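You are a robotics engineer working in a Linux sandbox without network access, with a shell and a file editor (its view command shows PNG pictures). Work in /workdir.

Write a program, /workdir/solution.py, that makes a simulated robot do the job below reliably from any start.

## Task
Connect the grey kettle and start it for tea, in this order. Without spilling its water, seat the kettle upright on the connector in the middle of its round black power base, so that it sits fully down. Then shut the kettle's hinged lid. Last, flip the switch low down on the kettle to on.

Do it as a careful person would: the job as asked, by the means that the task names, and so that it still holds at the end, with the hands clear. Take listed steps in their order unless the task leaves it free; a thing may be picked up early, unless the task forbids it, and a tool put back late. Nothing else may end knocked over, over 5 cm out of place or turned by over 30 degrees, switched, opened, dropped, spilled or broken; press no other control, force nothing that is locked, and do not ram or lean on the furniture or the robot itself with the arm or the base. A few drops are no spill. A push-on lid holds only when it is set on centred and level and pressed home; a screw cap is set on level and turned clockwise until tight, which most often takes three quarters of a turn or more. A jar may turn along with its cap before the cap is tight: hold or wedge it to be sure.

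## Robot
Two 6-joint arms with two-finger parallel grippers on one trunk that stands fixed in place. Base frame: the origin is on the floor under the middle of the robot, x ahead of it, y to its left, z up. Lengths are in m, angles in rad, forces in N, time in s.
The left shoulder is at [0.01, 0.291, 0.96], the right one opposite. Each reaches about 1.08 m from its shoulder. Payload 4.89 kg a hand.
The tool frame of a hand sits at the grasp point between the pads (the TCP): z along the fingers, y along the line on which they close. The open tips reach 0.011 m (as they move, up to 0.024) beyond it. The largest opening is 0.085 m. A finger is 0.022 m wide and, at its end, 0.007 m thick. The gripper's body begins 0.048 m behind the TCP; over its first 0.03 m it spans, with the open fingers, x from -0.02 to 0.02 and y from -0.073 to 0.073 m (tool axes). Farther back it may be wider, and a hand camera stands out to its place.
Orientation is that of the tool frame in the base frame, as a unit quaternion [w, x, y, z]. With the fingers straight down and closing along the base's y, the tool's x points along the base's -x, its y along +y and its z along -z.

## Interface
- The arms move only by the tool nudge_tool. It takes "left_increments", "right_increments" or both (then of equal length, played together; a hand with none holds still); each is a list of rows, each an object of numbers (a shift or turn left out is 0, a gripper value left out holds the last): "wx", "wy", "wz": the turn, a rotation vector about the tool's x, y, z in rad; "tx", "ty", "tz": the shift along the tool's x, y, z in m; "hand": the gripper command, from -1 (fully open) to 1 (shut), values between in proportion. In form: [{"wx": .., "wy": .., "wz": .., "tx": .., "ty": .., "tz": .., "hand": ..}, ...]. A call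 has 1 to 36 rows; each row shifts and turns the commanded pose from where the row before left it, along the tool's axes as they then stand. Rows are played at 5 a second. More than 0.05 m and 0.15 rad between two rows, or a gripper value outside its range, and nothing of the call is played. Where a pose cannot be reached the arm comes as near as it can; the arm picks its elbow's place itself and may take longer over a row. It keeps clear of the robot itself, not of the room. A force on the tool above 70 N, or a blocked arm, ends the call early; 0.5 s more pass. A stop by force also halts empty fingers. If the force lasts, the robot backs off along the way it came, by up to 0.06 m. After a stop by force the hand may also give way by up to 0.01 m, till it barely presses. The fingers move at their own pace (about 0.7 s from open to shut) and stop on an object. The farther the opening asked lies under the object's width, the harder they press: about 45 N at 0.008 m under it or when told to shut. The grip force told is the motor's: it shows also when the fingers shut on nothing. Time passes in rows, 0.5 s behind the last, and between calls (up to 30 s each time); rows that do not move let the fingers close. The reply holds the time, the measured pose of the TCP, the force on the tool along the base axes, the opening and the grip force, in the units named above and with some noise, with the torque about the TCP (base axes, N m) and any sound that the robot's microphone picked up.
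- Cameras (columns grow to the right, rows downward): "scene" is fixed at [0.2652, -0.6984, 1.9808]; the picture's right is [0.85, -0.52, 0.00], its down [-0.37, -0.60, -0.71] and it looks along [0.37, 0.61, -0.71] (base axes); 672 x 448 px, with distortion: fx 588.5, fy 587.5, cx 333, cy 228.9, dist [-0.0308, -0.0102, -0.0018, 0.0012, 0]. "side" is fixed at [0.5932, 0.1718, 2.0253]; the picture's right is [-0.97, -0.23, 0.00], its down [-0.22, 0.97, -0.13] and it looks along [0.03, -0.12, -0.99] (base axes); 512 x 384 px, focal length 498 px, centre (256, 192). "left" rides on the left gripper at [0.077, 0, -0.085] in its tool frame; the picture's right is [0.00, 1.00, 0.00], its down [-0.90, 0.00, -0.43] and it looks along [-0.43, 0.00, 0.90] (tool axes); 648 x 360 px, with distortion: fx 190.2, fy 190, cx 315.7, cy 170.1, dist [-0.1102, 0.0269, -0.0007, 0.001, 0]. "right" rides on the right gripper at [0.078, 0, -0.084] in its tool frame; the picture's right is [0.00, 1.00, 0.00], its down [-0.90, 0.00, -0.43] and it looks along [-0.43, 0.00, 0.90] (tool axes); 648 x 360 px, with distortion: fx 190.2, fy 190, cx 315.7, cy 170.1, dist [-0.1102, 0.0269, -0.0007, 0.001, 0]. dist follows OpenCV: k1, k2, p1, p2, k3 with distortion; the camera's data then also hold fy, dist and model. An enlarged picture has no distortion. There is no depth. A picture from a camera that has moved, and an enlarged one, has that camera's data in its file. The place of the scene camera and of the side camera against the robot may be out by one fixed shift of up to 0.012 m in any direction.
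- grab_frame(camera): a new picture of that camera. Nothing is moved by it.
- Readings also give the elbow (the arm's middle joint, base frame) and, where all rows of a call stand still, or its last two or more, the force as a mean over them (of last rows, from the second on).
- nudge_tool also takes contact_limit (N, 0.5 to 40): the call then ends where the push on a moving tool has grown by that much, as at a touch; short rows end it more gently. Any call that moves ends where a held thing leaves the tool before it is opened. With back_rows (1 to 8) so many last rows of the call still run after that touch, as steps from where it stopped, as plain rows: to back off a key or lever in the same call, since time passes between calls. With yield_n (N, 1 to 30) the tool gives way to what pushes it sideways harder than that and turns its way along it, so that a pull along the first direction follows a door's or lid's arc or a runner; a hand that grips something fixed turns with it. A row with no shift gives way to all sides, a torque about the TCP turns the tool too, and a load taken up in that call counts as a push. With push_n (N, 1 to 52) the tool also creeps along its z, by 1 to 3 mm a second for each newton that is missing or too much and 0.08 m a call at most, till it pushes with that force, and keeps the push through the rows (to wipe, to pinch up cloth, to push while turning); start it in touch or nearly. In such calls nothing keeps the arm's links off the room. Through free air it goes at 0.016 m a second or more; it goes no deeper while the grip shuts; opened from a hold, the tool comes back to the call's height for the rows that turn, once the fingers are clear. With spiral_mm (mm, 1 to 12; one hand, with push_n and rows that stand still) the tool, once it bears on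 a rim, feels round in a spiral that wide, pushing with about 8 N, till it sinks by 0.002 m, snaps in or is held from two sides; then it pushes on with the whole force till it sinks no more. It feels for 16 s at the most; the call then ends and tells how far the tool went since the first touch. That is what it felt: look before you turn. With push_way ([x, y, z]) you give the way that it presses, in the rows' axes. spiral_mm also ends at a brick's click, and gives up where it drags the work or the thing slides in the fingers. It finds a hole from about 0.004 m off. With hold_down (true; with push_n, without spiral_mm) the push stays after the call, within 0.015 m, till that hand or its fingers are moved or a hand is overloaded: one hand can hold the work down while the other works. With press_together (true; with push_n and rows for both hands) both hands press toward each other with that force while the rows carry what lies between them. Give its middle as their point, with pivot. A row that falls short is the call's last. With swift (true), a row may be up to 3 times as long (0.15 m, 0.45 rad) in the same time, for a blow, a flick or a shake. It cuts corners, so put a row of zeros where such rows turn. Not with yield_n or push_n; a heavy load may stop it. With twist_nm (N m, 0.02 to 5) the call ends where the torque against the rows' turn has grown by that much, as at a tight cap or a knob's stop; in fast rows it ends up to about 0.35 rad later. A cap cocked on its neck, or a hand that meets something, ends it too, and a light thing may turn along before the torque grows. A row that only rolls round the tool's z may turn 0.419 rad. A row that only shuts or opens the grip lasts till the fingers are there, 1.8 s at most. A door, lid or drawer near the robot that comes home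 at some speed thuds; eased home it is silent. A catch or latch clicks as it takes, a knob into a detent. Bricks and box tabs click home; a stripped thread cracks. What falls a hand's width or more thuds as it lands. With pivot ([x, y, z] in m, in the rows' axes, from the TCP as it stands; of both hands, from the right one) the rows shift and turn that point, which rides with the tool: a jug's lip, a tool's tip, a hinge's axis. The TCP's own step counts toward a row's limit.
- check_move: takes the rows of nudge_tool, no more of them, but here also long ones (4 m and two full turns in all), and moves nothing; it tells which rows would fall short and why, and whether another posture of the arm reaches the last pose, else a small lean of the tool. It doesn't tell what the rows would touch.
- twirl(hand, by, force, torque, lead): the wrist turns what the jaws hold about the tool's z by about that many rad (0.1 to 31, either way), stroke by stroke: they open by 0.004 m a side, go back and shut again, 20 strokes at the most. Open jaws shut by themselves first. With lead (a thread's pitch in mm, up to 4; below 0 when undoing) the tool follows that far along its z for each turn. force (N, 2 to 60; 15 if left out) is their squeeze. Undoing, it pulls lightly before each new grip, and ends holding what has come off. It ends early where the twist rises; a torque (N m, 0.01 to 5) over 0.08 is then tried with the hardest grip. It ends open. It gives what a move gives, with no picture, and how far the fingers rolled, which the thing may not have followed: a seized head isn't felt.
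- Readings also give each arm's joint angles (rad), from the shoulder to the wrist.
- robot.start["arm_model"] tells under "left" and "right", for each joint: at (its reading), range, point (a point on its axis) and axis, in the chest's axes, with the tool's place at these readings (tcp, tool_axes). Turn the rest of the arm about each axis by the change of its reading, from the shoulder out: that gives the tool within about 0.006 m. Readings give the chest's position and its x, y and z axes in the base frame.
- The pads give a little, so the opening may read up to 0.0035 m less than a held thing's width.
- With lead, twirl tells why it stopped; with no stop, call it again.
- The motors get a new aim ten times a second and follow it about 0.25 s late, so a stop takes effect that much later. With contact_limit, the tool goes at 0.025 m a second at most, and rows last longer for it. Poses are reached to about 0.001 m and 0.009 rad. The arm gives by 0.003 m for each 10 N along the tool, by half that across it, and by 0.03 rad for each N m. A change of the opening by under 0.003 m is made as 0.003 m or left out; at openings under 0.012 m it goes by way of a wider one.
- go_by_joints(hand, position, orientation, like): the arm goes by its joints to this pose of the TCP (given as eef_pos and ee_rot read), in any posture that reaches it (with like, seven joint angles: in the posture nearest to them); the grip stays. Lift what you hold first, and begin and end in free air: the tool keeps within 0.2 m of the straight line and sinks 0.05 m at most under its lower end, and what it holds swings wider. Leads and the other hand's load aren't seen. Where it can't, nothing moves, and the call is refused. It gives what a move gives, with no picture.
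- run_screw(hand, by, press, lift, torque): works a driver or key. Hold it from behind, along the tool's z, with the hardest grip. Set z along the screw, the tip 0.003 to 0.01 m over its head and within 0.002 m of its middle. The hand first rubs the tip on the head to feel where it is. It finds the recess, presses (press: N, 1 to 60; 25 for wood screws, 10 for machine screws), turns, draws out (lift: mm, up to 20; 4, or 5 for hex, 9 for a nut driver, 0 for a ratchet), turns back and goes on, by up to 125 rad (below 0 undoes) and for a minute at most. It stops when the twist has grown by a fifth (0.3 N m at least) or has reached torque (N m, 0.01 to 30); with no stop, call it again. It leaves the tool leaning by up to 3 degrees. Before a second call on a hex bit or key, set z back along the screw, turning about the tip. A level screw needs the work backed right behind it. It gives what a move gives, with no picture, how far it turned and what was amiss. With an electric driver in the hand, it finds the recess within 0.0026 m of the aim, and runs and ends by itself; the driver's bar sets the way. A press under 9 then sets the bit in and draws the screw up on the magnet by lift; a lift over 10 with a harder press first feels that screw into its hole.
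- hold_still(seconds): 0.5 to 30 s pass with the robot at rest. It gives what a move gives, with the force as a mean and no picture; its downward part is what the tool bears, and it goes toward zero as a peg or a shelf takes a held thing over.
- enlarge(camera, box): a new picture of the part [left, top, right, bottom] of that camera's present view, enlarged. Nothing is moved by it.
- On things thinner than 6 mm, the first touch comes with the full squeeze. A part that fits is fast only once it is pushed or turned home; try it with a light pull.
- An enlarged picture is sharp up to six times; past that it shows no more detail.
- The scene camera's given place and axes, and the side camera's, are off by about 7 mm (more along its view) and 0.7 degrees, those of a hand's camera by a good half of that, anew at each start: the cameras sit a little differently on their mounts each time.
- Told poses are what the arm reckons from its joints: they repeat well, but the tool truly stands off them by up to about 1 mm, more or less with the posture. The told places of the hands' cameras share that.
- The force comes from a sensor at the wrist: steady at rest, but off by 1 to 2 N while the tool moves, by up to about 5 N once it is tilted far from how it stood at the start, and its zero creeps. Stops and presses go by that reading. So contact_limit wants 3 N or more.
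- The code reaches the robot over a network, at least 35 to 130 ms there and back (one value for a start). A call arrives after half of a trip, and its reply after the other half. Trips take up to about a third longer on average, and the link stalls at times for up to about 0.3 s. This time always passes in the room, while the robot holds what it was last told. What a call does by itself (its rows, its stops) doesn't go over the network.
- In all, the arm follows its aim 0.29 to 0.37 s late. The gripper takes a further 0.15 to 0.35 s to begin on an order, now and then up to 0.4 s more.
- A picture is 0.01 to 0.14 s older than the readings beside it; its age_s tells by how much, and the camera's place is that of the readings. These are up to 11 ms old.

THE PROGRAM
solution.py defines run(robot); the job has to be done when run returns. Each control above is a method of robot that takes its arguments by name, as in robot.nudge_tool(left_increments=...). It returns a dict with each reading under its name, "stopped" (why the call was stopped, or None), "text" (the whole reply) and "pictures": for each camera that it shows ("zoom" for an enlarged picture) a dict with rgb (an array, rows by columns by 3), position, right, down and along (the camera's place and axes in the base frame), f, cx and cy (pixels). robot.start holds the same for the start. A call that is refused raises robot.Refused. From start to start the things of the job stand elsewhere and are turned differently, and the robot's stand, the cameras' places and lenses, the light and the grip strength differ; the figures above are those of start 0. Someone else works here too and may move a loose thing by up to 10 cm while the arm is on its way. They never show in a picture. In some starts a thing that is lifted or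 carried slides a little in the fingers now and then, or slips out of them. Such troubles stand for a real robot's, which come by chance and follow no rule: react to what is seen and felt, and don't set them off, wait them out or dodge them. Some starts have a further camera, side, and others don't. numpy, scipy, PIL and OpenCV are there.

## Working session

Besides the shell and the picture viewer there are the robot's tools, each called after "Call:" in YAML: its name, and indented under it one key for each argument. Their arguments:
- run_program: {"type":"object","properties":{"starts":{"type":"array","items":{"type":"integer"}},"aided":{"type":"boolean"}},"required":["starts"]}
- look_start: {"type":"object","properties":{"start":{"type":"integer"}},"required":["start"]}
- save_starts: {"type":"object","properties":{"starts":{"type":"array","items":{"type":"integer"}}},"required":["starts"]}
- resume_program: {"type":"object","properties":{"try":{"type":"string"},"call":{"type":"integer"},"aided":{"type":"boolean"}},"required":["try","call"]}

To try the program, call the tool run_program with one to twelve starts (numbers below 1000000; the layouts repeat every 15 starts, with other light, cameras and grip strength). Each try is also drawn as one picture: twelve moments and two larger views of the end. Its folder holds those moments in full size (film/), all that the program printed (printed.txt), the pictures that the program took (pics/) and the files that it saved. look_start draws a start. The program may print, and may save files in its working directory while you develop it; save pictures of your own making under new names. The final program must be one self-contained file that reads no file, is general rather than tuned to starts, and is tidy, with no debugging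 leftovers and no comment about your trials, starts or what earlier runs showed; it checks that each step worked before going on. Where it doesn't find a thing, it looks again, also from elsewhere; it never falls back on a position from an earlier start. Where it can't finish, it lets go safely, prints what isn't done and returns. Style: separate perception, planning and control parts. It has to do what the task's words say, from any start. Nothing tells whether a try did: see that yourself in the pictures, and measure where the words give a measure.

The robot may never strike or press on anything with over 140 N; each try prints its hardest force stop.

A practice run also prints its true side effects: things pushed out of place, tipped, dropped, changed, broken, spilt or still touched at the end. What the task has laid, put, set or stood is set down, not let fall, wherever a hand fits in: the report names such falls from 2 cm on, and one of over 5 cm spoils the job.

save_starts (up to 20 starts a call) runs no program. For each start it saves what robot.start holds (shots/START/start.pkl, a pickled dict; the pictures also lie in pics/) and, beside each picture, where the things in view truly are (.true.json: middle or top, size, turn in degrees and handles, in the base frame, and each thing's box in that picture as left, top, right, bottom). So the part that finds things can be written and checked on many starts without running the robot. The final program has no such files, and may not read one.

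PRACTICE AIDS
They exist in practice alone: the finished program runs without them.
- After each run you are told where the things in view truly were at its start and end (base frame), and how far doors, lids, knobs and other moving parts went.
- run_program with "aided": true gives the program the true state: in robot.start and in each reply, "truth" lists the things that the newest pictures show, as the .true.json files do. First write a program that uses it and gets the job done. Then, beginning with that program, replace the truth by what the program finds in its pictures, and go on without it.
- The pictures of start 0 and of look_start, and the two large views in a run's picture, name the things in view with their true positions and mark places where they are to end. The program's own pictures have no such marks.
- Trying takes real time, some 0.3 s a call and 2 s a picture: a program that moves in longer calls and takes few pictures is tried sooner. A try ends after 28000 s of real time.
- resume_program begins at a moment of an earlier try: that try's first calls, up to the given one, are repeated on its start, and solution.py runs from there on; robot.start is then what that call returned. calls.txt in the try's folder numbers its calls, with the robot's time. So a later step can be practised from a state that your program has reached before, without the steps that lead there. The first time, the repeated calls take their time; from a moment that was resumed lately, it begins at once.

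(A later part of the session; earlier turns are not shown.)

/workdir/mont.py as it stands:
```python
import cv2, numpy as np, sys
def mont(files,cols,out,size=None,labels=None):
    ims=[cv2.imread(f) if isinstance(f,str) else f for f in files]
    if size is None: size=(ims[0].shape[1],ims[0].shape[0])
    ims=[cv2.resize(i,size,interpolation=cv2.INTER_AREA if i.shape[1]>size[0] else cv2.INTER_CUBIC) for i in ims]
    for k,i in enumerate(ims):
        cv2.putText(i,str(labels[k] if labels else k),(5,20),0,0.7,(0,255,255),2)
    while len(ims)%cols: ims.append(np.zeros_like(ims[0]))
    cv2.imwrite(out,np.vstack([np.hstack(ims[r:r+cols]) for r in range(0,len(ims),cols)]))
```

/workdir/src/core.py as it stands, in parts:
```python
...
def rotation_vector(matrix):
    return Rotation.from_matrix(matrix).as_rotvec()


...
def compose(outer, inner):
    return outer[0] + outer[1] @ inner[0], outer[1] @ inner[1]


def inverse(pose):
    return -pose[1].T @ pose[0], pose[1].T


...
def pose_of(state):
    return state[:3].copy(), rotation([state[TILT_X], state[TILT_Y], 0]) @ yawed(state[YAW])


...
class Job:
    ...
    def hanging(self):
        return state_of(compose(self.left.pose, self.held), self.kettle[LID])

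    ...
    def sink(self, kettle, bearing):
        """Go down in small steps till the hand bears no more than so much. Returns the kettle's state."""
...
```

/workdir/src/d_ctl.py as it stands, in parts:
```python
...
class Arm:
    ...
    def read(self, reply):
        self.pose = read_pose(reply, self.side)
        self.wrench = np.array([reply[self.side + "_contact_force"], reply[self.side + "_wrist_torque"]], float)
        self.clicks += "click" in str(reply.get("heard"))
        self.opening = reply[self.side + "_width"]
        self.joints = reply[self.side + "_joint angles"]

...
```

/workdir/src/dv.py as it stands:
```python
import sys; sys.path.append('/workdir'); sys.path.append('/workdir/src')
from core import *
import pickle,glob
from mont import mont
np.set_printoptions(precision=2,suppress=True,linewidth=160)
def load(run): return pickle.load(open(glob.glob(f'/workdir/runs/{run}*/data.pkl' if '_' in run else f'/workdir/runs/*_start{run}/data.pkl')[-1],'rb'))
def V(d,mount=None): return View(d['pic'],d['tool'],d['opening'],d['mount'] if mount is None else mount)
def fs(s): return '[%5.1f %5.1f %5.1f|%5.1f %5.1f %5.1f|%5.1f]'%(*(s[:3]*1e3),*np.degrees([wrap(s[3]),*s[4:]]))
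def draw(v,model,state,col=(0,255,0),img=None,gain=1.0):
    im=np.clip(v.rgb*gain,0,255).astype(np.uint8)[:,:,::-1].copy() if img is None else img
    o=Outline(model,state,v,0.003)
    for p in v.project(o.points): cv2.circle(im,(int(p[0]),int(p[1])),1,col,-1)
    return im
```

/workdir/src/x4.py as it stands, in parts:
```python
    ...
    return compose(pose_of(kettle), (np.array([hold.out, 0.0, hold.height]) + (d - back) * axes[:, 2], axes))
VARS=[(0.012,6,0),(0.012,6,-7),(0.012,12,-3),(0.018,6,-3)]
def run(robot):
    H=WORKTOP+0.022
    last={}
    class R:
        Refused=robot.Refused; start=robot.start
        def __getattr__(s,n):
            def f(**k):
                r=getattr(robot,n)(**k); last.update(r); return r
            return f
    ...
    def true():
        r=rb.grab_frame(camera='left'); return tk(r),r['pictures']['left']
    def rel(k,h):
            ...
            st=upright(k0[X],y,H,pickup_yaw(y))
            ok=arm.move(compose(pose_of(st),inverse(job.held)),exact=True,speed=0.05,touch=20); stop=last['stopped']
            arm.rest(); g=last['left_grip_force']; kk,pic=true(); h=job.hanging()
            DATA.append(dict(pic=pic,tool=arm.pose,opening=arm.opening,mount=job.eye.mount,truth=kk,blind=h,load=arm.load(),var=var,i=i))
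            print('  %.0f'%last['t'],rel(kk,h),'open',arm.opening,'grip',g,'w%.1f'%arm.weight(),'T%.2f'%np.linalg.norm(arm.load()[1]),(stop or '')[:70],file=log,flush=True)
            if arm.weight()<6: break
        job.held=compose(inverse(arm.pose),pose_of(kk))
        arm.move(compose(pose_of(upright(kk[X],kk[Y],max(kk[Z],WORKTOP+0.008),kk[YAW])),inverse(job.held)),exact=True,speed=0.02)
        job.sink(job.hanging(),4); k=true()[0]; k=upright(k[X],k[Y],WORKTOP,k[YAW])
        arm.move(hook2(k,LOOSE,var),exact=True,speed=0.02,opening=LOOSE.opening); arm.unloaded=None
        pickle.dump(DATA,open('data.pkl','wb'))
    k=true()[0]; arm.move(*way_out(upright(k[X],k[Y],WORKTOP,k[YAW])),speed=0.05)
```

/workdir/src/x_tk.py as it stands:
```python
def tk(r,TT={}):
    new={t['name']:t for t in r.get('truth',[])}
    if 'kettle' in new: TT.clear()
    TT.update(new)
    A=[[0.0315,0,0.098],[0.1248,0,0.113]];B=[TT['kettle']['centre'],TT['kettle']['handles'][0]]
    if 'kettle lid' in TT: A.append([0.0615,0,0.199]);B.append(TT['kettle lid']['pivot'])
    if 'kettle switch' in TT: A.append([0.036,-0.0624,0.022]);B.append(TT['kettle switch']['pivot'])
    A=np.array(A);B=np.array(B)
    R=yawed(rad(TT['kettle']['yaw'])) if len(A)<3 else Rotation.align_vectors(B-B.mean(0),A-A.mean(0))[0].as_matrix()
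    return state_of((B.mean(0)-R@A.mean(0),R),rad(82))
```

```bash
cd /workdir; cat > src/t_var.py <<'EOF'
import sys,glob,re,numpy as np,collections
S=collections.defaultdict(list)
for f in sorted(sum((glob.glob(f'/workdir/runs/{r}_*/log.txt') for r in sys.argv[1:]),[])):
    blocks=open(f).read().split('VAR ')[1:]
    for b in blocks:
        L=b.strip().split('\n'); var=L[0].split(')')[0]; out=[]; prev=None
        for l in L[1:]:
            rot=np.array(re.search(r'rot \[(.*?)\]',l).group(1).split(),float); bend=re.search(r'bend \[(.*?)\]',l).group(1).replace('.','').split(); op=float(re.search(r'open (\S+)',l).group(1)); w=float(re.search(r' w(\S+)',l).group(1))
            if prev is None or np.abs(rot-prev).max()>1.5 or 'stop' in l: out.append('%s b(%s) o%.1f%s'%(' '.join('%g'%x for x in rot),','.join(bend),op*1e3,' STOP w%g'%w if 'stop' in l else ''))
            prev=rot
        S[var].append(f.split('start')[1][:4].strip('/')+('' if 'True' in L[0] else '!')+': '+' -> '.join(out))
for v in S:
    print(v); [print('   ',x) for x in S[v]]
EOF
python src/t_var.py 025
```

```text
(0.012, 6, 0
    135: 0 -0.7 4.1 b(0,7,-4) o51.2 -> 0.1 -2.6 2.8 b(-1,7,-3) o52.8
    135: -0.4 -0.3 4.7 b(-1,7,-3) o50.9
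    142: -0.2 -3.1 1.4 b(-0,6,-2) o53.3
    142: -0.4 0.3 3.1 b(2,6,-1) o51.1 -> 0.4 -3.4 3.5 b(-1,10,2) o52.9
    144: -0.2 -1 0.8 b(1,4,0) o51.3
    144: 0.1 -1.1 1.4 b(-2,6,-0) o51.3
    146: -0.2 -1.1 0.9 b(1,4,-0) o50.7
    146: -0.3 -0.9 0.9 b(1,3,-0) o50.7
(0.012, 6, -7
    135: 1.7 -1.2 1 b(2,10,-1) o51.2 -> 3.5 -3.1 8.1 b(1,15,-1) o52.5 -> 5.7 -2.4 9.6 b(3,15,-1) o50.9
    135: 1.5 -1.3 0.3 b(2,8,0) o50.9
    142: 2 -1.1 0.4 b(2,10,-0) o51.1
    142: 1.9 -1.2 2.2 b(1,13,-1) o51.1 -> 4.5 -1.2 5 b(1,13,-1) o49.7
    144: 1.6 -1.1 0.8 b(1,10,-0) o51.3 -> 2.2 -3.5 4.2 b(-1,11,3) o51.5 -> 3.1 -5.1 4.9 b(-2,11,3) o52.9
    144: 1.6 -1.6 0.1 b(-2,10,-1) o50.8 -> 2.8 -5.2 4.3 b(-5,11,2) o53.1
    146: 1.8 -1.5 1.4 b(1,11,1) o51.2
    146: 2 -1.2 0.9 b(1,9,-0) o51.2
(0.012, 12, -3
    135: 1 -3.6 5.6 b(0,14,1) o53.1
    135: 0.3 -1 2.6 b(1,11,-0) o50.9
    142: 0.4 -0.7 3.9 b(2,13,0) o50.8
    142: 0.6 -0.8 3.4 b(3,12,0) o50.8
    144: 1.4 -3.1 5.9 b(-1,16,1) o52.0
    144: 0.5 -1.4 3.5 b(-3,14,-2) o51.3 -> 2.1 -3.7 9.2 b(-5,17,-1) o52.9
    146: 0.7 -1.1 2.9 b(3,11,-1) o50.7
    146: 0.6 -0.8 2.9 b(1,13,-1) o50.7
(0.018, 6, -3
    135: 1.2 -0.8 2.5 b(2,13,0) o51.2
    135: 0.9 -1 1.9 b(2,12,0) o50.9
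    142: 0.8 -3.8 2.7 b(-0,12,1) o53.3 -> 2.5 -3.5 6.9 b(0,13,2) o51.5 -> 4.1 -3.6 10.6 b(2,16,-0) o53.6 STOP w9.6
    142: 1 -2.5 3.2 b(1,14,2) o51.8 -> 2.7 -2.4 6 b(1,15,2) o50.8
    144: 1 -1.2 3.5 b(-0,15,-1) o51.3 -> 2.5 -4.6 6 b(-3,15,2) o53.6 -> 3.2 -3 7.4 b(-2,16,1) o51.5
    144: 1.1 -1.4 3 b(-4,15,-1) o50.8
    146: 0.8 -1.1 3 b(3,14,0) o51.2
    146: 1.7 -1.2 2.5 b(2,13,0) o51.2 -> 2.5 -4 7.9 b(-0,14,3) o52.0
```

```bash
cd /workdir/src && python - <<'EOF'
from dv import *
import re
for s in (135,142,144,146):
    r='025_start%d'%s; D=load(r); L=[l for l in open(f'/workdir/runs/{r}/log.txt') if l.startswith('VAR')]
    for l,d in zip(L,[d for d in D if d['i']==-1]):
        if d['var'][2]==0 or s==146:
            q=compose(inverse(pose_of(d['blind'])),pose_of(d['truth'])); b=np.array([0.108,0,0.163])
            print(s,l.strip(),'| snug rot',np.degrees(rotation_vector(q[1])).round(1),'bend',((q[1]@b+q[0]-b)*1e3).round(0))
EOF
grep -A5 "VAR (0.012, 6, 0)" ../runs/025_start142/log.txt ../runs/025_start135/log.txt -h | cut -c1-140
```

```text
135 VAR (0.012, 6, 0) True [0.0 0.0 0.0|0.0 0.2 0.1] | snug rot [ 0.  -0.   2.1] bend [-1.  6.  0.]
135 VAR (0.012, 6, 0) True [0.0 0.0 0.1|0.0 0.2 0.1] | snug rot [-0.1  0.   2.2] bend [-2.  6. -0.]
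142 VAR (0.012, 6, 0) True [0.0 0.0 -0.1|0.0 -0.1 0.1] | snug rot [-0.1  1.1  2.7] bend [ 1.  7. -1.]
142 VAR (0.012, 6, 0) True [0.0 0.0 -0.1|0.0 -0.1 0.0] | snug rot [-0.  -0.3  2.3] bend [1. 5. 0.]
144 VAR (0.012, 6, 0) True [0.0 0.0 0.1|0.0 0.0 -0.1] | snug rot [-0.1  0.1  1.6] bend [ 2.  4. -0.]
144 VAR (0.012, 6, 0) True [0.0 0.0 0.0|0.0 -0.0 -0.1] | snug rot [-0.   0.2  2. ] bend [-1.  6. -0.]
146 VAR (0.012, 12, -3) True [0.6 -2.4 -0.0|1.9 -0.2 -0.1] | snug rot [-0.2  0.   4.1] bend [ 3. 12. -0.]
146 VAR (0.018, 6, -3) True [1.4 -2.8 0.1|2.1 0.1 -0.0] | snug rot [-0.2  0.   4.3] bend [ 3. 14. -0.]
146 VAR (0.012, 6, 0) True [0.0 0.0 0.1|0.0 0.1 -0.1] | snug rot [-0.2 -0.   1.1] bend [ 2.  4. -0.]
146 VAR (0.012, 6, -7) True [0.3 -1.3 -0.1|1.9 0.0 0.1] | snug rot [0.1 0.1 5.1] bend [ 2. 12. -0.]
146 VAR (0.012, 12, -3) True [1.4 -2.2 0.0|1.5 0.1 0.0] | snug rot [-0.   0.3  4.2] bend [ 2. 12. -0.]
146 VAR (0.018, 6, -3) True [0.2 -2.4 -0.2|2.2 -0.1 0.1] | snug rot [-0.1  0.1  4.7] bend [ 3. 13. -0.]
146 VAR (0.012, 6, 0) True [0.0 0.0 -0.1|0.0 0.1 0.2] | snug rot [0.1 0.1 1.2] bend [ 1.  4. -0.]
146 VAR (0.012, 6, -7) True [0.2 -1.2 0.0|1.6 0.2 0.1] | snug rot [-0.2  0.   3.2] bend [ 1. 10. -0.]
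VAR (0.012, 6, 0) True [0.0 0.0 -0.1|0.0 -0.1 0.1]
  141 rot [-0.2 -3.1  1.4] bend [-0.  6. -2.] foot [ 9.  3. -8.] open 0.0533 grip 17.9 w12.0 T1.36 
  146 rot [-0.3 -3.3  1.6] bend [-0.  6. -2.] foot [ 9.  2. -8.] open 0.0533 grip 17.9 w13.1 T1.37 
  151 rot [ 0.1 -3.4  1.6] bend [-1. 12. -1.] foot [ 9.  9. -7.] open 0.0515 grip 17.9 w12.1 T1.39 
  156 rot [-0.6 -3.4  2.3] bend [-1. 11. -2.] foot [ 9.  6. -8.] open 0.0515 grip 17.2 w12.9 T1.38 
  160 rot [ 0.1 -3.2  1.7] bend [-1. 11. -1.] foot [ 9.  9. -7.] open 0.0515 grip 17.7 w12.5 T1.38 
--
VAR (0.012, 6, 0) True [0.0 0.0 -0.1|0.0 -0.1 0.0]
  349 rot [-0.4  0.3  3.1] bend [ 2.  6. -1.] foot [ 1. -1. -1.] open 0.0511 grip 3.8 w12.3 T1.37 
  354 rot [-0.5  0.2  3.1] bend [ 2.  6. -1.] foot [ 2. -1. -1.] open 0.0508 grip 17.9 w12.7 T1.39 
  360 rot [ 0.4 -3.4  3.5] bend [-1. 10.  2.] foot [ 9.  5. -5.] open 0.0529 grip 17.9 w11.7 T1.42 
  365 rot [ 0.2 -3.4  3.3] bend [-1. 10.  2.] foot [ 9.  4. -4.] open 0.0529 grip 17.7 w12.6 T1.38 
  368 rot [ 0.2 -3.5  3.4] bend [-1.  9.  2.] foot [ 9.  4. -4.] open 0.0529 grip 17.7 w12.4 T1.37 
--
VAR (0.012, 6, 0) True [0.0 0.0 0.0|0.0 0.2 0.1]
  85 rot [ 0.  -0.7  4.1] bend [ 0.  7. -4.] foot [ 2. -1. -5.] open 0.0512 grip 16.3 w13.6 T1.40 
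  91 rot [ 0.1 -2.6  2.8] bend [-1.  7. -3.] foot [ 7.  2. -8.] open 0.0528 grip 20.7 w13.8 T1.39 
  96 rot [ 0.3 -2.8  2.8] bend [-1.  6. -3.] foot [ 7.  2. -8.] open 0.0528 grip 20.4 w13.7 T1.42 
  100 rot [ 0.4 -2.8  3. ] bend [-1.  6. -3.] foot [ 7.  2. -8.] open 0.0528 grip 20.1 w13.1 T1.39 
  104 rot [ 0.4 -2.6  2.5] bend [-1.  6. -3.] foot [ 7.  3. -8.] open 0.0528 grip 20.7 w13.2 T1.41 
--
VAR (0.012, 6, 0) True [0.0 0.0 0.1|0.0 0.2 0.1]
  288 rot [-0.4 -0.3  4.7] bend [-1.  7. -3.] foot [ 1. -3. -4.] open 0.0509 grip 2.9 w14.3 T1.40 
  293 rot [-0.3 -0.3  4.6] bend [-0.  7. -3.] foot [ 1. -3. -4.] open 0.0509 grip 3.1 w14.5 T1.45 
  298 rot [-0.4 -0.5  4.7] bend [-0.  7. -3.] foot [ 2. -3. -3.] open 0.0512 grip 2.7 w14.4 T1.45 
  303 rot [-0.3 -0.6  4.3] bend [-1.  7. -3.] foot [ 1. -2. -4.] open 0.0509 grip 17.9 w8.8 T1.44 
  307 rot [ 0.1 -0.4  4.5] bend [-1.  7. -2.] foot [ 0. -1. -3.] open 0.0509 grip 17.8 w8.6 T1.46 
```

```bash
cd /workdir && python - <<'EOF'
s=open('src/x4.py').read()
s=s.replace("VARS=[(0.012,6,0),(0.012,6,-7),(0.012,12,-3),(0.018,6,-3)]","VARS=[(0.012,6,0),(0.012,6,3),(0.016,6,3),(0.012,2,0)]")
s=s.replace("r=rb.grab_frame(camera='left'); return tk(r),r['pictures']['left']","r=rb.enlarge(camera='left',box=[0,50,400,280]); return tk(r),r['pictures']['zoom']")
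s=s.replace("job.sink(job.hanging(),4)","job.sink(job.hanging(),5)")
s=s.replace("def run(robot):","Arm.weight=lambda s: np.linalg.norm(s.load()[1])/0.105\ndef run(robot):")
open('src/x4.py','w').write(s)
EOF
cat src/core.py src/x_head.py src/x_tk.py src/x4.py > solution.py
```

```text
(no output)
```

Call:
run_program:
  starts: [135,142,144,147,148,149,156]
  aided: true

```text
start 135: the program ran to its end; ended at 514 s after 339 calls; force stops 0; side effects: none; picture: runs/026_start135/film.png
truly, at the start (base frame, m): kettle middle [0.604, -0.012, 0.998], turned 163.0 degrees; kettle base middle [0.974, 0.189, 0.911], turned 50.0 degrees; kettle lid middle [0.583, -0.006, 1.156], turned to 82.0 degrees (shut 0.0, open 82.0); kettle switch middle [0.609, 0.087, 0.922], turned to 0.0 degrees (shut 0.0, open 14.0)
truly, at the end (base frame, m): kettle middle [0.565, -0.023, 0.998], turned -130.0 degrees; kettle base middle [0.974, 0.189, 0.911], turned 50.0 degrees; kettle lid middle [0.551, -0.04, 1.156], turned to 81.8 degrees (shut 0.0, open 82.0); kettle switch middle [0.475, 0.021, 0.922], turned to 0.0 degrees (shut 0.0, open 14.0)
truly, parts that move: kettle lid turns from 0 (shut) to 82 (open) degrees: 82 at the start, 80.5 to 82 on the way, 81.8 at the end; kettle switch turns from 0 (shut) to 14 (open) degrees: 0 at the start, 0 to 0 on the way, 0 at the end; sandwich press switch turns from -7 (shut) to 7 (open) degrees: -7 at the start, -7 to -7 on the way, -7 at the end; sandwich press lid turns from 0 (shut) to 100 (open) degrees: -0 at the start, -0 to -0 on the way, -0 at the end; top drawer slides from 0 (shut) to 475 (open) mm: 0 at the start, 0 to 0 on the way, 0 at the end; kitchen scale tare button slides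 from 0 (shut) to 2 (open) mm: -0 at the start, -0 to -0 on the way, -0 at the end; lock screw turns from 0 (shut) to 180 (open) degrees: 0 at the start, 0 to 0 on the way, 0 at the end

start 142: the program ran to its end; ended at 560 s after 366 calls; force stops 0; side effects: none; picture: runs/026_start142/film.png
truly, at the start (base frame, m): kettle middle [0.475, 0.04, 0.998], turned -86.0 degrees; kettle base middle [0.95, 0.255, 0.911], turned 96.0 degrees; kettle lid middle [0.477, 0.018, 1.156], turned to 82.0 degrees (shut 0.0, open 82.0); kettle switch middle [0.38, 0.009, 0.922], turned to 0.0 degrees (shut 0.0, open 14.0)
truly, at the end (base frame, m): kettle middle [0.467, 0.041, 0.998], turned -113.0 degrees; kettle base middle [0.95, 0.255, 0.911], turned 96.0 degrees; kettle lid middle [0.459, 0.021, 1.156], turned to 81.9 degrees (shut 0.0, open 82.0); kettle switch middle [0.369, 0.057, 0.922], turned to 0.0 degrees (shut 0.0, open 14.0)
truly, parts that move: kettle lid turns from 0 (shut) to 82 (open) degrees: 82 at the start, 81.7 to 82 on the way, 81.9 at the end; kettle switch turns from 0 (shut) to 14 (open) degrees: 0 at the start, 0 to 0 on the way, 0 at the end; toaster lever slides from 0 (shut) to 76 (open) mm: -0 at the start, -0 to -0 on the way, -0 at the end; sandwich press switch turns from -7 (shut) to 7 (open) degrees: -7 at the start, -7 to -7 on the way, -7 at the end; sandwich press lid turns from 0 (shut) to 100 (open) degrees: -0 at the start, -0 to -0 on the way, -0 at the end; kitchen scale tare button slides from 0 (shut) to 2 (open) mm: -0 at the start, -0 to -0 on the way, -0 at the end; top drawer slides from 0 (shut) to 475 (open) mm: 0 at the start, 0 to 0 on the way, 0 at the end

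start 144: the program ran to its end; ended at 529 s after 342 calls; force stops 0; side effects: none; picture: runs/026_start144/film.png
truly, at the start (base frame, m): kettle middle [0.577, 0.149, 0.998], turned 96.0 degrees; kettle base middle [0.84, 0.261, 0.911], turned 4.0 degrees; kettle lid middle [0.574, 0.171, 1.156], turned to 82.0 degrees (shut 0.0, open 82.0); kettle switch middle [0.671, 0.184, 0.922], turned to 0.0 degrees (shut 0.0, open 14.0)
truly, at the end (base frame, m): kettle middle [0.481, 0.086, 0.998], turned -113.0 degrees; kettle base middle [0.84, 0.261, 0.911], turned 4.0 degrees; kettle lid middle [0.473, 0.066, 1.156], turned to 81.8 degrees (shut 0.0, open 82.0); kettle switch middle [0.383, 0.102, 0.922], turned to 0.0 degrees (shut 0.0, open 14.0)
truly, parts that move: kettle lid turns from 0 (shut) to 82 (open) degrees: 82 at the start, 81.7 to 82 on the way, 81.8 at the end; kettle switch turns from 0 (shut) to 14 (open) degrees: 0 at the start, 0 to 0 on the way, 0 at the end; toaster lever slides from 0 (shut) to 76 (open) mm: -0 at the start, -0 to -0 on the way, -0 at the end; toaster browning dial turns from 0 (shut) to 250 (open) degrees: 100 at the start, 100 to 100 on the way, 100 at the end; toaster cancel button slides from 0 (shut) to 2 (open) mm: -0 at the start, -0 to -0 on the way, -0 at the end; sandwich press lid turns from 0 (shut) to 100 (open) degrees: -0 at the start, -0 to -0 on the way, -0 at the end; sandwich press switch turns from -7 (shut) to 7 (open) degrees: -7 at the start, -7 to -7 on the way, -7 at the end; top drawer slides from 0 (shut) to 475 (open) mm: 0 at the start, 0 to 0 on the way, 0 at the end

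start 147: the program ran to its end; ended at 583 s after 378 calls; force stops 0; side effects: none; picture: runs/026_start147/film.png
truly, at the start (base frame, m): kettle middle [0.62, 0.19, 0.998], turned -7.0 degrees; kettle base middle [1.05, 0.24, 0.911], turned -67.0 degrees; kettle lid middle [0.642, 0.188, 1.156], turned to 82.0 degrees (shut 0.0, open 82.0); kettle switch middle [0.633, 0.091, 0.922], turned to 0.0 degrees (shut 0.0, open 14.0)
truly, at the end (base frame, m): kettle middle [0.574, 0.095, 0.998], turned -109.0 degrees; kettle base middle [1.05, 0.24, 0.911], turned -67.0 degrees; kettle lid middle [0.567, 0.075, 1.156], turned to 81.9 degrees (shut 0.0, open 82.0); kettle switch middle [0.475, 0.105, 0.922], turned to 0.0 degrees (shut 0.0, open 14.0)
truly, parts that move: kettle lid turns from 0 (shut) to 82 (open) degrees: 82 at the start, 81.7 to 82 on the way, 81.9 at the end; kettle switch turns from 0 (shut) to 14 (open) degrees: 0 at the start, 0 to 0 on the way, 0 at the end; toaster lever slides from 0 (shut) to 76 (open) mm: -0 at the start, -0 to -0 on the way, -0 at the end; toaster browning dial turns from 0 (shut) to 250 (open) degrees: 100 at the start, 100 to 100 on the way, 100 at the end; sandwich press lid turns from 0 (shut) to 100 (open) degrees: -0 at the start, -0 to -0 on the way, -0 at the end; sandwich press switch turns from -7 (shut) to 7 (open) degrees: -7 at the start, -7 to -7 on the way, -7 at the end; top drawer slides from 0 (shut) to 475 (open) mm: 0 at the start, 0 to 0 on the way, 0 at the end; kitchen scale tare button slides from 0 (shut) to 2 (open) mm: -0 at the start, -0 to -0 on the way, -0 at the end

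start 148: the program ran to its end; ended at 501 s after 349 calls; force stops 0; side effects: none; picture: runs/026_start148/film.png
truly, at the start (base frame, m): kettle middle [0.529, -0.047, 0.998], turned 61.0 degrees; kettle base middle [0.925, 0.19, 0.911], turned 66.0 degrees; kettle lid middle [0.539, -0.028, 1.156], turned to 82.0 degrees (shut 0.0, open 82.0); kettle switch middle [0.625, -0.073, 0.922], turned to 0.0 degrees (shut 0.0, open 14.0)
truly, at the end (base frame, m): kettle middle [0.495, -0.023, 0.998], turned -130.0 degrees; kettle base middle [0.925, 0.19, 0.911], turned 66.0 degrees; kettle lid middle [0.481, -0.04, 1.156], turned to 81.8 degrees (shut 0.0, open 82.0); kettle switch middle [0.405, 0.021, 0.922], turned to 0.0 degrees (shut 0.0, open 14.0)
truly, parts that move: kettle lid turns from 0 (shut) to 82 (open) degrees: 82 at the start, 80.8 to 82 on the way, 81.8 at the end; kettle switch turns from 0 (shut) to 14 (open) degrees: 0 at the start, 0 to 0 on the way, 0 at the end; toaster lever slides from 0 (shut) to 76 (open) mm: -0 at the start, -0 to -0 on the way, -0 at the end; sandwich press lid turns from 0 (shut) to 100 (open) degrees: -0 at the start, -0 to -0 on the way, -0 at the end; sandwich press switch turns from -7 (shut) to 7 (open) degrees: -7 at the start, -7 to -7 on the way, -7 at the end; top drawer slides from 0 (shut) to 475 (open) mm: 0 at the start, 0 to 0 on the way, 0 at the end; kitchen scale tare button slides from 0 (shut) to 2 (open) mm: -0 at the start, -0 to -0 on the way, -0 at the end

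start 149: the program ran to its end; ended at 484 s after 333 calls; force stops 0; side effects: none; picture: runs/026_start149/film.png
truly, at the start (base frame, m): kettle middle [0.552, 0.118, 0.998], turned -121.0 degrees; kettle base middle [0.91, 0.262, 0.911], turned 6.0 degrees; kettle lid middle [0.541, 0.099, 1.156], turned to 82.0 degrees (shut 0.0, open 82.0); kettle switch middle [0.457, 0.147, 0.922], turned to 0.0 degrees (shut 0.0, open 14.0)
truly, at the end (base frame, m): kettle middle [0.542, 0.088, 0.998], turned -110.0 degrees; kettle base middle [0.91, 0.262, 0.911], turned 6.0 degrees; kettle lid middle [0.536, 0.067, 1.156], turned to 81.8 degrees (shut 0.0, open 82.0); kettle switch middle [0.443, 0.097, 0.922], turned to 0.0 degrees (shut 0.0, open 14.0)
truly, parts that move: kettle lid turns from 0 (shut) to 82 (open) degrees: 82 at the start, 81.7 to 82 on the way, 81.8 at the end; kettle switch turns from 0 (shut) to 14 (open) degrees: 0 at the start, 0 to 0 on the way, 0 at the end; toaster lever slides from 0 (shut) to 76 (open) mm: -0 at the start, -0 to -0 on the way, -0 at the end; sandwich press lid turns from 0 (shut) to 100 (open) degrees: -0 at the start, -0 to -0 on the way, -0 at the end; sandwich press switch turns from -7 (shut) to 7 (open) degrees: -7 at the start, -7 to -7 on the way, -7 at the end; top drawer slides from 0 (shut) to 475 (open) mm: 0 at the start, 0 to 0 on the way, 0 at the end; kitchen scale tare button slides from 0 (shut) to 2 (open) mm: -0 at the start, -0 to -0 on the way, -0 at the end

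start 156: the program ran to its end; ended at 487 s after 318 calls; force stops 0; side effects: none; picture: runs/026_start156/film.png
truly, at the start (base frame, m): kettle middle [0.489, 0.04, 0.998], turned -38.0 degrees; kettle base middle [0.867, 0.251, 0.911], turned -116.0 degrees; kettle lid middle [0.506, 0.027, 1.156], turned to 82.0 degrees (shut 0.0, open 82.0); kettle switch middle [0.449, -0.051, 0.922], turned to 0.0 degrees (shut 0.0, open 14.0)
truly, at the end (base frame, m): kettle middle [0.461, 0.034, 0.998], turned -123.0 degrees; kettle base middle [0.867, 0.251, 0.911], turned -116.0 degrees; kettle lid middle [0.45, 0.015, 1.156], turned to 81.9 degrees (shut 0.0, open 82.0); kettle switch middle [0.367, 0.066, 0.922], turned to 0.0 degrees (shut 0.0, open 14.0)
truly, parts that move: kettle lid turns from 0 (shut) to 82 (open) degrees: 82 at the start, 81.7 to 82 on the way, 81.9 at the end; kettle switch turns from 0 (shut) to 14 (open) degrees: 0 at the start, 0 to 0 on the way, 0 at the end; toaster lever slides from 0 (shut) to 76 (open) mm: -0 at the start, -0 to -0 on the way, -0 at the end; sandwich press switch turns from -7 (shut) to 7 (open) degrees: -7 at the start, -7 to -7 on the way, -7 at the end; sandwich press lid turns from 0 (shut) to 100 (open) degrees: -0 at the start, -0 to -0 on the way, -0 at the end; top drawer slides from 0 (shut) to 475 (open) mm: 0 at the start, 0 to 0 on the way, 0 at the end; kitchen scale tare button slides from 0 (shut) to 2 (open) mm: -0 at the start, -0 to -0 on the way, -0 at the end
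```

```bash
cd /workdir; python src/t_var.py 026
```

```text
(0.012, 6, 0
    135: 0.2 -1 1.3 b(1,4,0) o51.2
    135: 0.1 0.2 2.8 b(0,6,-4) o48.3
    142: 0.1 -0.4 1.9 b(1,5,0) o49.7
    142: 0.1 -0.8 1.4 b(1,4,-0) o50.8
    144: -0.1 -0.7 1.6 b(1,4,-0) o51.3
    144: 0.3 -0.6 1.3 b(1,4,-0) o50.8
    147: -0.1 -1 3.9 b(1,7,-3) o51.9 -> 1.5 -1.4 7.9 b(0,10,-2) o50.8
    147: -0.5 0.1 2.4 b(1,6,-2) o52.8
    148: 0 -0.4 2.1 b(2,5,-1) o50.8
    148: -0.2 -0.6 0.2 b(-1,1,0) o50.8
    149: 0.4 -1.5 0.7 b(0,3,0) o51.9
    149: -0.2 -1.8 1.3 b(-0,4,0) o51.9
    156: -0.1 -0.8 0.8 b(1,4,-0) o51.1
    156: -0 -0.7 1 b(1,4,-0) o51.1
(0.012, 6, 3
    135: -0.5 -0.5 1.2 b(1,2,0) o50.9
    135: -0 -0.6 1.4 b(1,4,-1) o48.6 -> -4.2 -5.6 -8.8 b(-2,10,2) o53.8 -> -5.3 -5 -12.7 b(-1,13,1) o51.5
    142: -0.6 -0.7 1.4 b(1,3,0) o50.8
    142: -0.6 -1 0.7 b(1,3,-0) o51.1
    144: -0.5 -0.6 1.5 b(1,3,-0) o50.8 -> -2.6 -4.4 -3.3 b(-3,6,3) o53.1
    144: -1.2 -3 0.8 b(1,3,-1) o52.9 -> -3.7 -5.2 -6.5 b(-2,8,2) o51.3
    147: -0.5 -4.5 2.2 b(-3,4,2) o55.1
    147: -0.8 -1 1.4 b(-0,3,-1) o53.6
    148: -0.5 -0.6 1.6 b(1,4,0) o51.2
    148: -0.9 -1 1.4 b(-1,-0,0) o51.2
    149: -1.1 -3.6 0.9 b(-2,1,1) o55.1
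    149: -0.7 -2.1 1 b(-0,1,0) o51.9 -> -2.1 -3.5 -2.9 b(-1,5,-1) o55.1 -> -3.3 -2.7 -6.6 b(-1,8,-1) o52.5
    156: -0 1.5 1.8 b(-0,3,-0) o47.7 STOP w4.5
    156: -0.6 -2.4 1.4 b(1,2,-3) o52.1 -> -2.4 -5.2 -5.1 b(-1,6,-2) o55.3
(0.016, 6, 3
    135: -3.1 -3.9 -3.6 b(-1,11,0) o52.8
    135: -0.1 -0.2 2.8 b(1,6,-0) o48.6 -> -3.3 -5.5 -5.5 b(-3,14,2) o53.8 -> -5.2 -4.6 -11.8 b(-2,16,1) o51.5
    142: -0.1 -0.7 2.1 b(1,7,-0) o50.8
    142: -0.2 -1.9 4.5 b(1,9,-3) o51.8
    144: -0.4 -0.8 2.4 b(2,8,-1) o53.1 STOP w6.8
    144: 0.2 -0.6 1.8 b(1,6,-0) o50.8
    147: -0.1 -0.7 3 b(1,6,-0) o50.8
    147: -0.6 -0.5 3.5 b(1,8,-1) o48.7
    148: -0.3 -0.6 1.8 b(1,5,0) o50.5
    148: 0.1 -0.4 2.3 b(1,6,0) o50.8
    149: -0.4 -1.1 2.2 b(1,6,-0) o51.9
    149: -1.8 -3.4 -2.9 b(0,11,-1) o55.7
    156: -0.3 -1 1.6 b(1,4,-0) o51.1
    156: -0.3 -1.2 4.2 b(0,8,-4) o51.7
(0.012, 2, 0
    135: -0 -0.8 0.2 b(-0,1,-0) o50.9
    135: 0.1 -1 -0.4 b(-0,-0,-0) o51.2 -> -0.4 -3.3 -0.2 b(-2,-0,1) o54.1
    142: 0.1 -1.1 0.4 b(1,1,0) o51.1
    142: 0.1 -0.2 0.6 b(1,1,-0) o49.7 -> 0 -4.7 0.7 b(-3,0,3) o53.6
    144: 0.2 -0.7 -0.1 b(1,1,0) o50.8
    144: -0.1 -0.8 -0.2 b(0,0,-0) o51.3
    147: -0.2 -2.6 0.8 b(-2,2,2) o53.1
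    147: 0.2 -1 1.2 b(-1,5,-0) o51.3 -> 0.7 -6.2 4.3 b(-6,8,4) o54.8
    148: -0.2 -1.1 0.1 b(-0,0,-0) o50.8
    148: -0.3 -0.4 0.1 b(-0,0,0) o50.8
    149: -0.1 -1.7 -0.5 b(-0,0,-0) o52.8
    149: -0.4 -1.6 -0.5 b(-1,1,-0) o51.9
    156: -0.3 -1.2 0.1 b(-0,1,-0) o51.7 -> -1.6 -6.4 -5 b(-4,3,3) o56.8 -> -2.8 -5 -8.2 b(-4,6,4) o53.2 -> -4.2 -3.9 -11.7 b(-3,6,3) o51.7
    156: -0.1 -1.2 -0.8 b(-1,1,0) o50.7
```

```bash
cd /workdir/src; wc -l *.py; cat a_head.py; cat mk.sh
```

```text
   104 a_head.py
   370 b_see.py
   171 c_plan.py
  1163 core.py
   142 d_ctl.py
    13 dv.py
    21 dz.py
   376 e_job.py
    15 t_cord.py
    18 t_cord2.py
    16 t_elbow.py
    43 t_hand.py
    16 t_plan.py
     3 t_show.py
    38 t_sway.py
    13 t_var.py
    16 x1.py
    16 x2.py
    42 x3.py
    53 x4.py
    32 x_head.py
    10 x_tk.py
    71 z_dev.py
  2762 total
"""Seat the kettle on its power base, shut its lid and switch it on.

The left hand's camera calibrates itself on the worktop's grain and then finds the kettle and the
base by fitting their outlines. The kettle is turned where it stands till its handle suits the arm.
It is carried with one finger hooked through the handle and the other braced outside it, so that it
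hangs upright. Shut fingertips then work the lid and the switch. Every step is checked by sight or
by force and is repeated if it did not work.

A pose is a pair (position, 3 x 3 axes) in the robot's base frame. The kettle's own frame has its
origin under the middle of its foot, x toward the handle and z up.
"""
import itertools
from collections import namedtuple

import cv2
import numpy as np
from scipy.ndimage import map_coordinates
from scipy.optimize import least_squares
from scipy.spatial.transform import Rotation

rad = np.radians
UP = np.array([0.0, 0.0, 1.0])

WORKTOP = 0.900
BASE_RADIUS, BASE_HEIGHT = 0.0895, 0.023
SEAT = WORKTOP + 0.016  # the floor of the base's dish
HINGE = np.array([0.0615, 0.0, 0.199])
KNOB = np.array([-0.074, 0.0, 0.026])  # its top, from the hinge of the shut lid
LID_OPEN = rad(82)
SWITCH_BEARING = rad(-60)
FULL_OPENING = 0.0852

# A thing's state is an array of these; the base uses the first three.
X, Y, Z, YAW, TILT_X, TILT_Y, LID = range(7)
STANDING = (X, Y, YAW)
FLOATING = (X, Y, Z, YAW, TILT_X, TILT_Y)


def rotation(vector):
    return cv2.Rodrigues(np.asarray(vector, float))[0]


def rotation_vector(matrix):
    return Rotation.from_matrix(matrix).as_rotvec()


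def yawed(angle):
    return rotation(angle * UP)


def unit(angle):
    return np.array([np.cos(angle), np.sin(angle), 0.0])


def wrap(angle):
    return (angle + np.pi) % (2 * np.pi) - np.pi


def compose(outer, inner):
    return outer[0] + outer[1] @ inner[0], outer[1] @ inner[1]


def inverse(pose):
    return -pose[1].T @ pose[0], pose[1].T


def shifted(pose, shift):
    return pose[0] + shift, pose[1]


def upright(x, y, z, yaw=0.0, lid=LID_OPEN):
    return np.array([x, y, z, yaw, 0.0, 0.0, lid])


def pose_of(state):
    return state[:3].copy(), rotation([state[TILT_X], state[TILT_Y], 0]) @ yawed(state[YAW])


def state_of(pose, lid):
    yaw = np.arctan2(pose[1][1, 0], pose[1][0, 0])
    return np.r_[pose[0], yaw, rotation_vector(pose[1] @ yawed(-yaw))[:2], lid]


def tilt_of(state):
    return np.hypot(state[TILT_X], state[TILT_Y])


def apart(a, b):
    return np.hypot(a[X] - b[X], a[Y] - b[Y])


def on_kettle(state, point):
    foot, axes = pose_of(state)
    return foot + axes @ point


def knob_top(state):
    return on_kettle(state, HINGE + rotation([0, state[LID], 0]) @ KNOB)


def paddle_top(state):
    return on_kettle(state, 0.113 * unit(SWITCH_BEARING) + 0.026 * UP)


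#!/bin/sh
cd /workdir/src; cat a_head.py b_see.py c_plan.py d_ctl.py e_job.py > core.py
if [ "$1" = final ]; then cp core.py ../solution.py; else cat core.py z_dev.py > ../solution.py; fi
```

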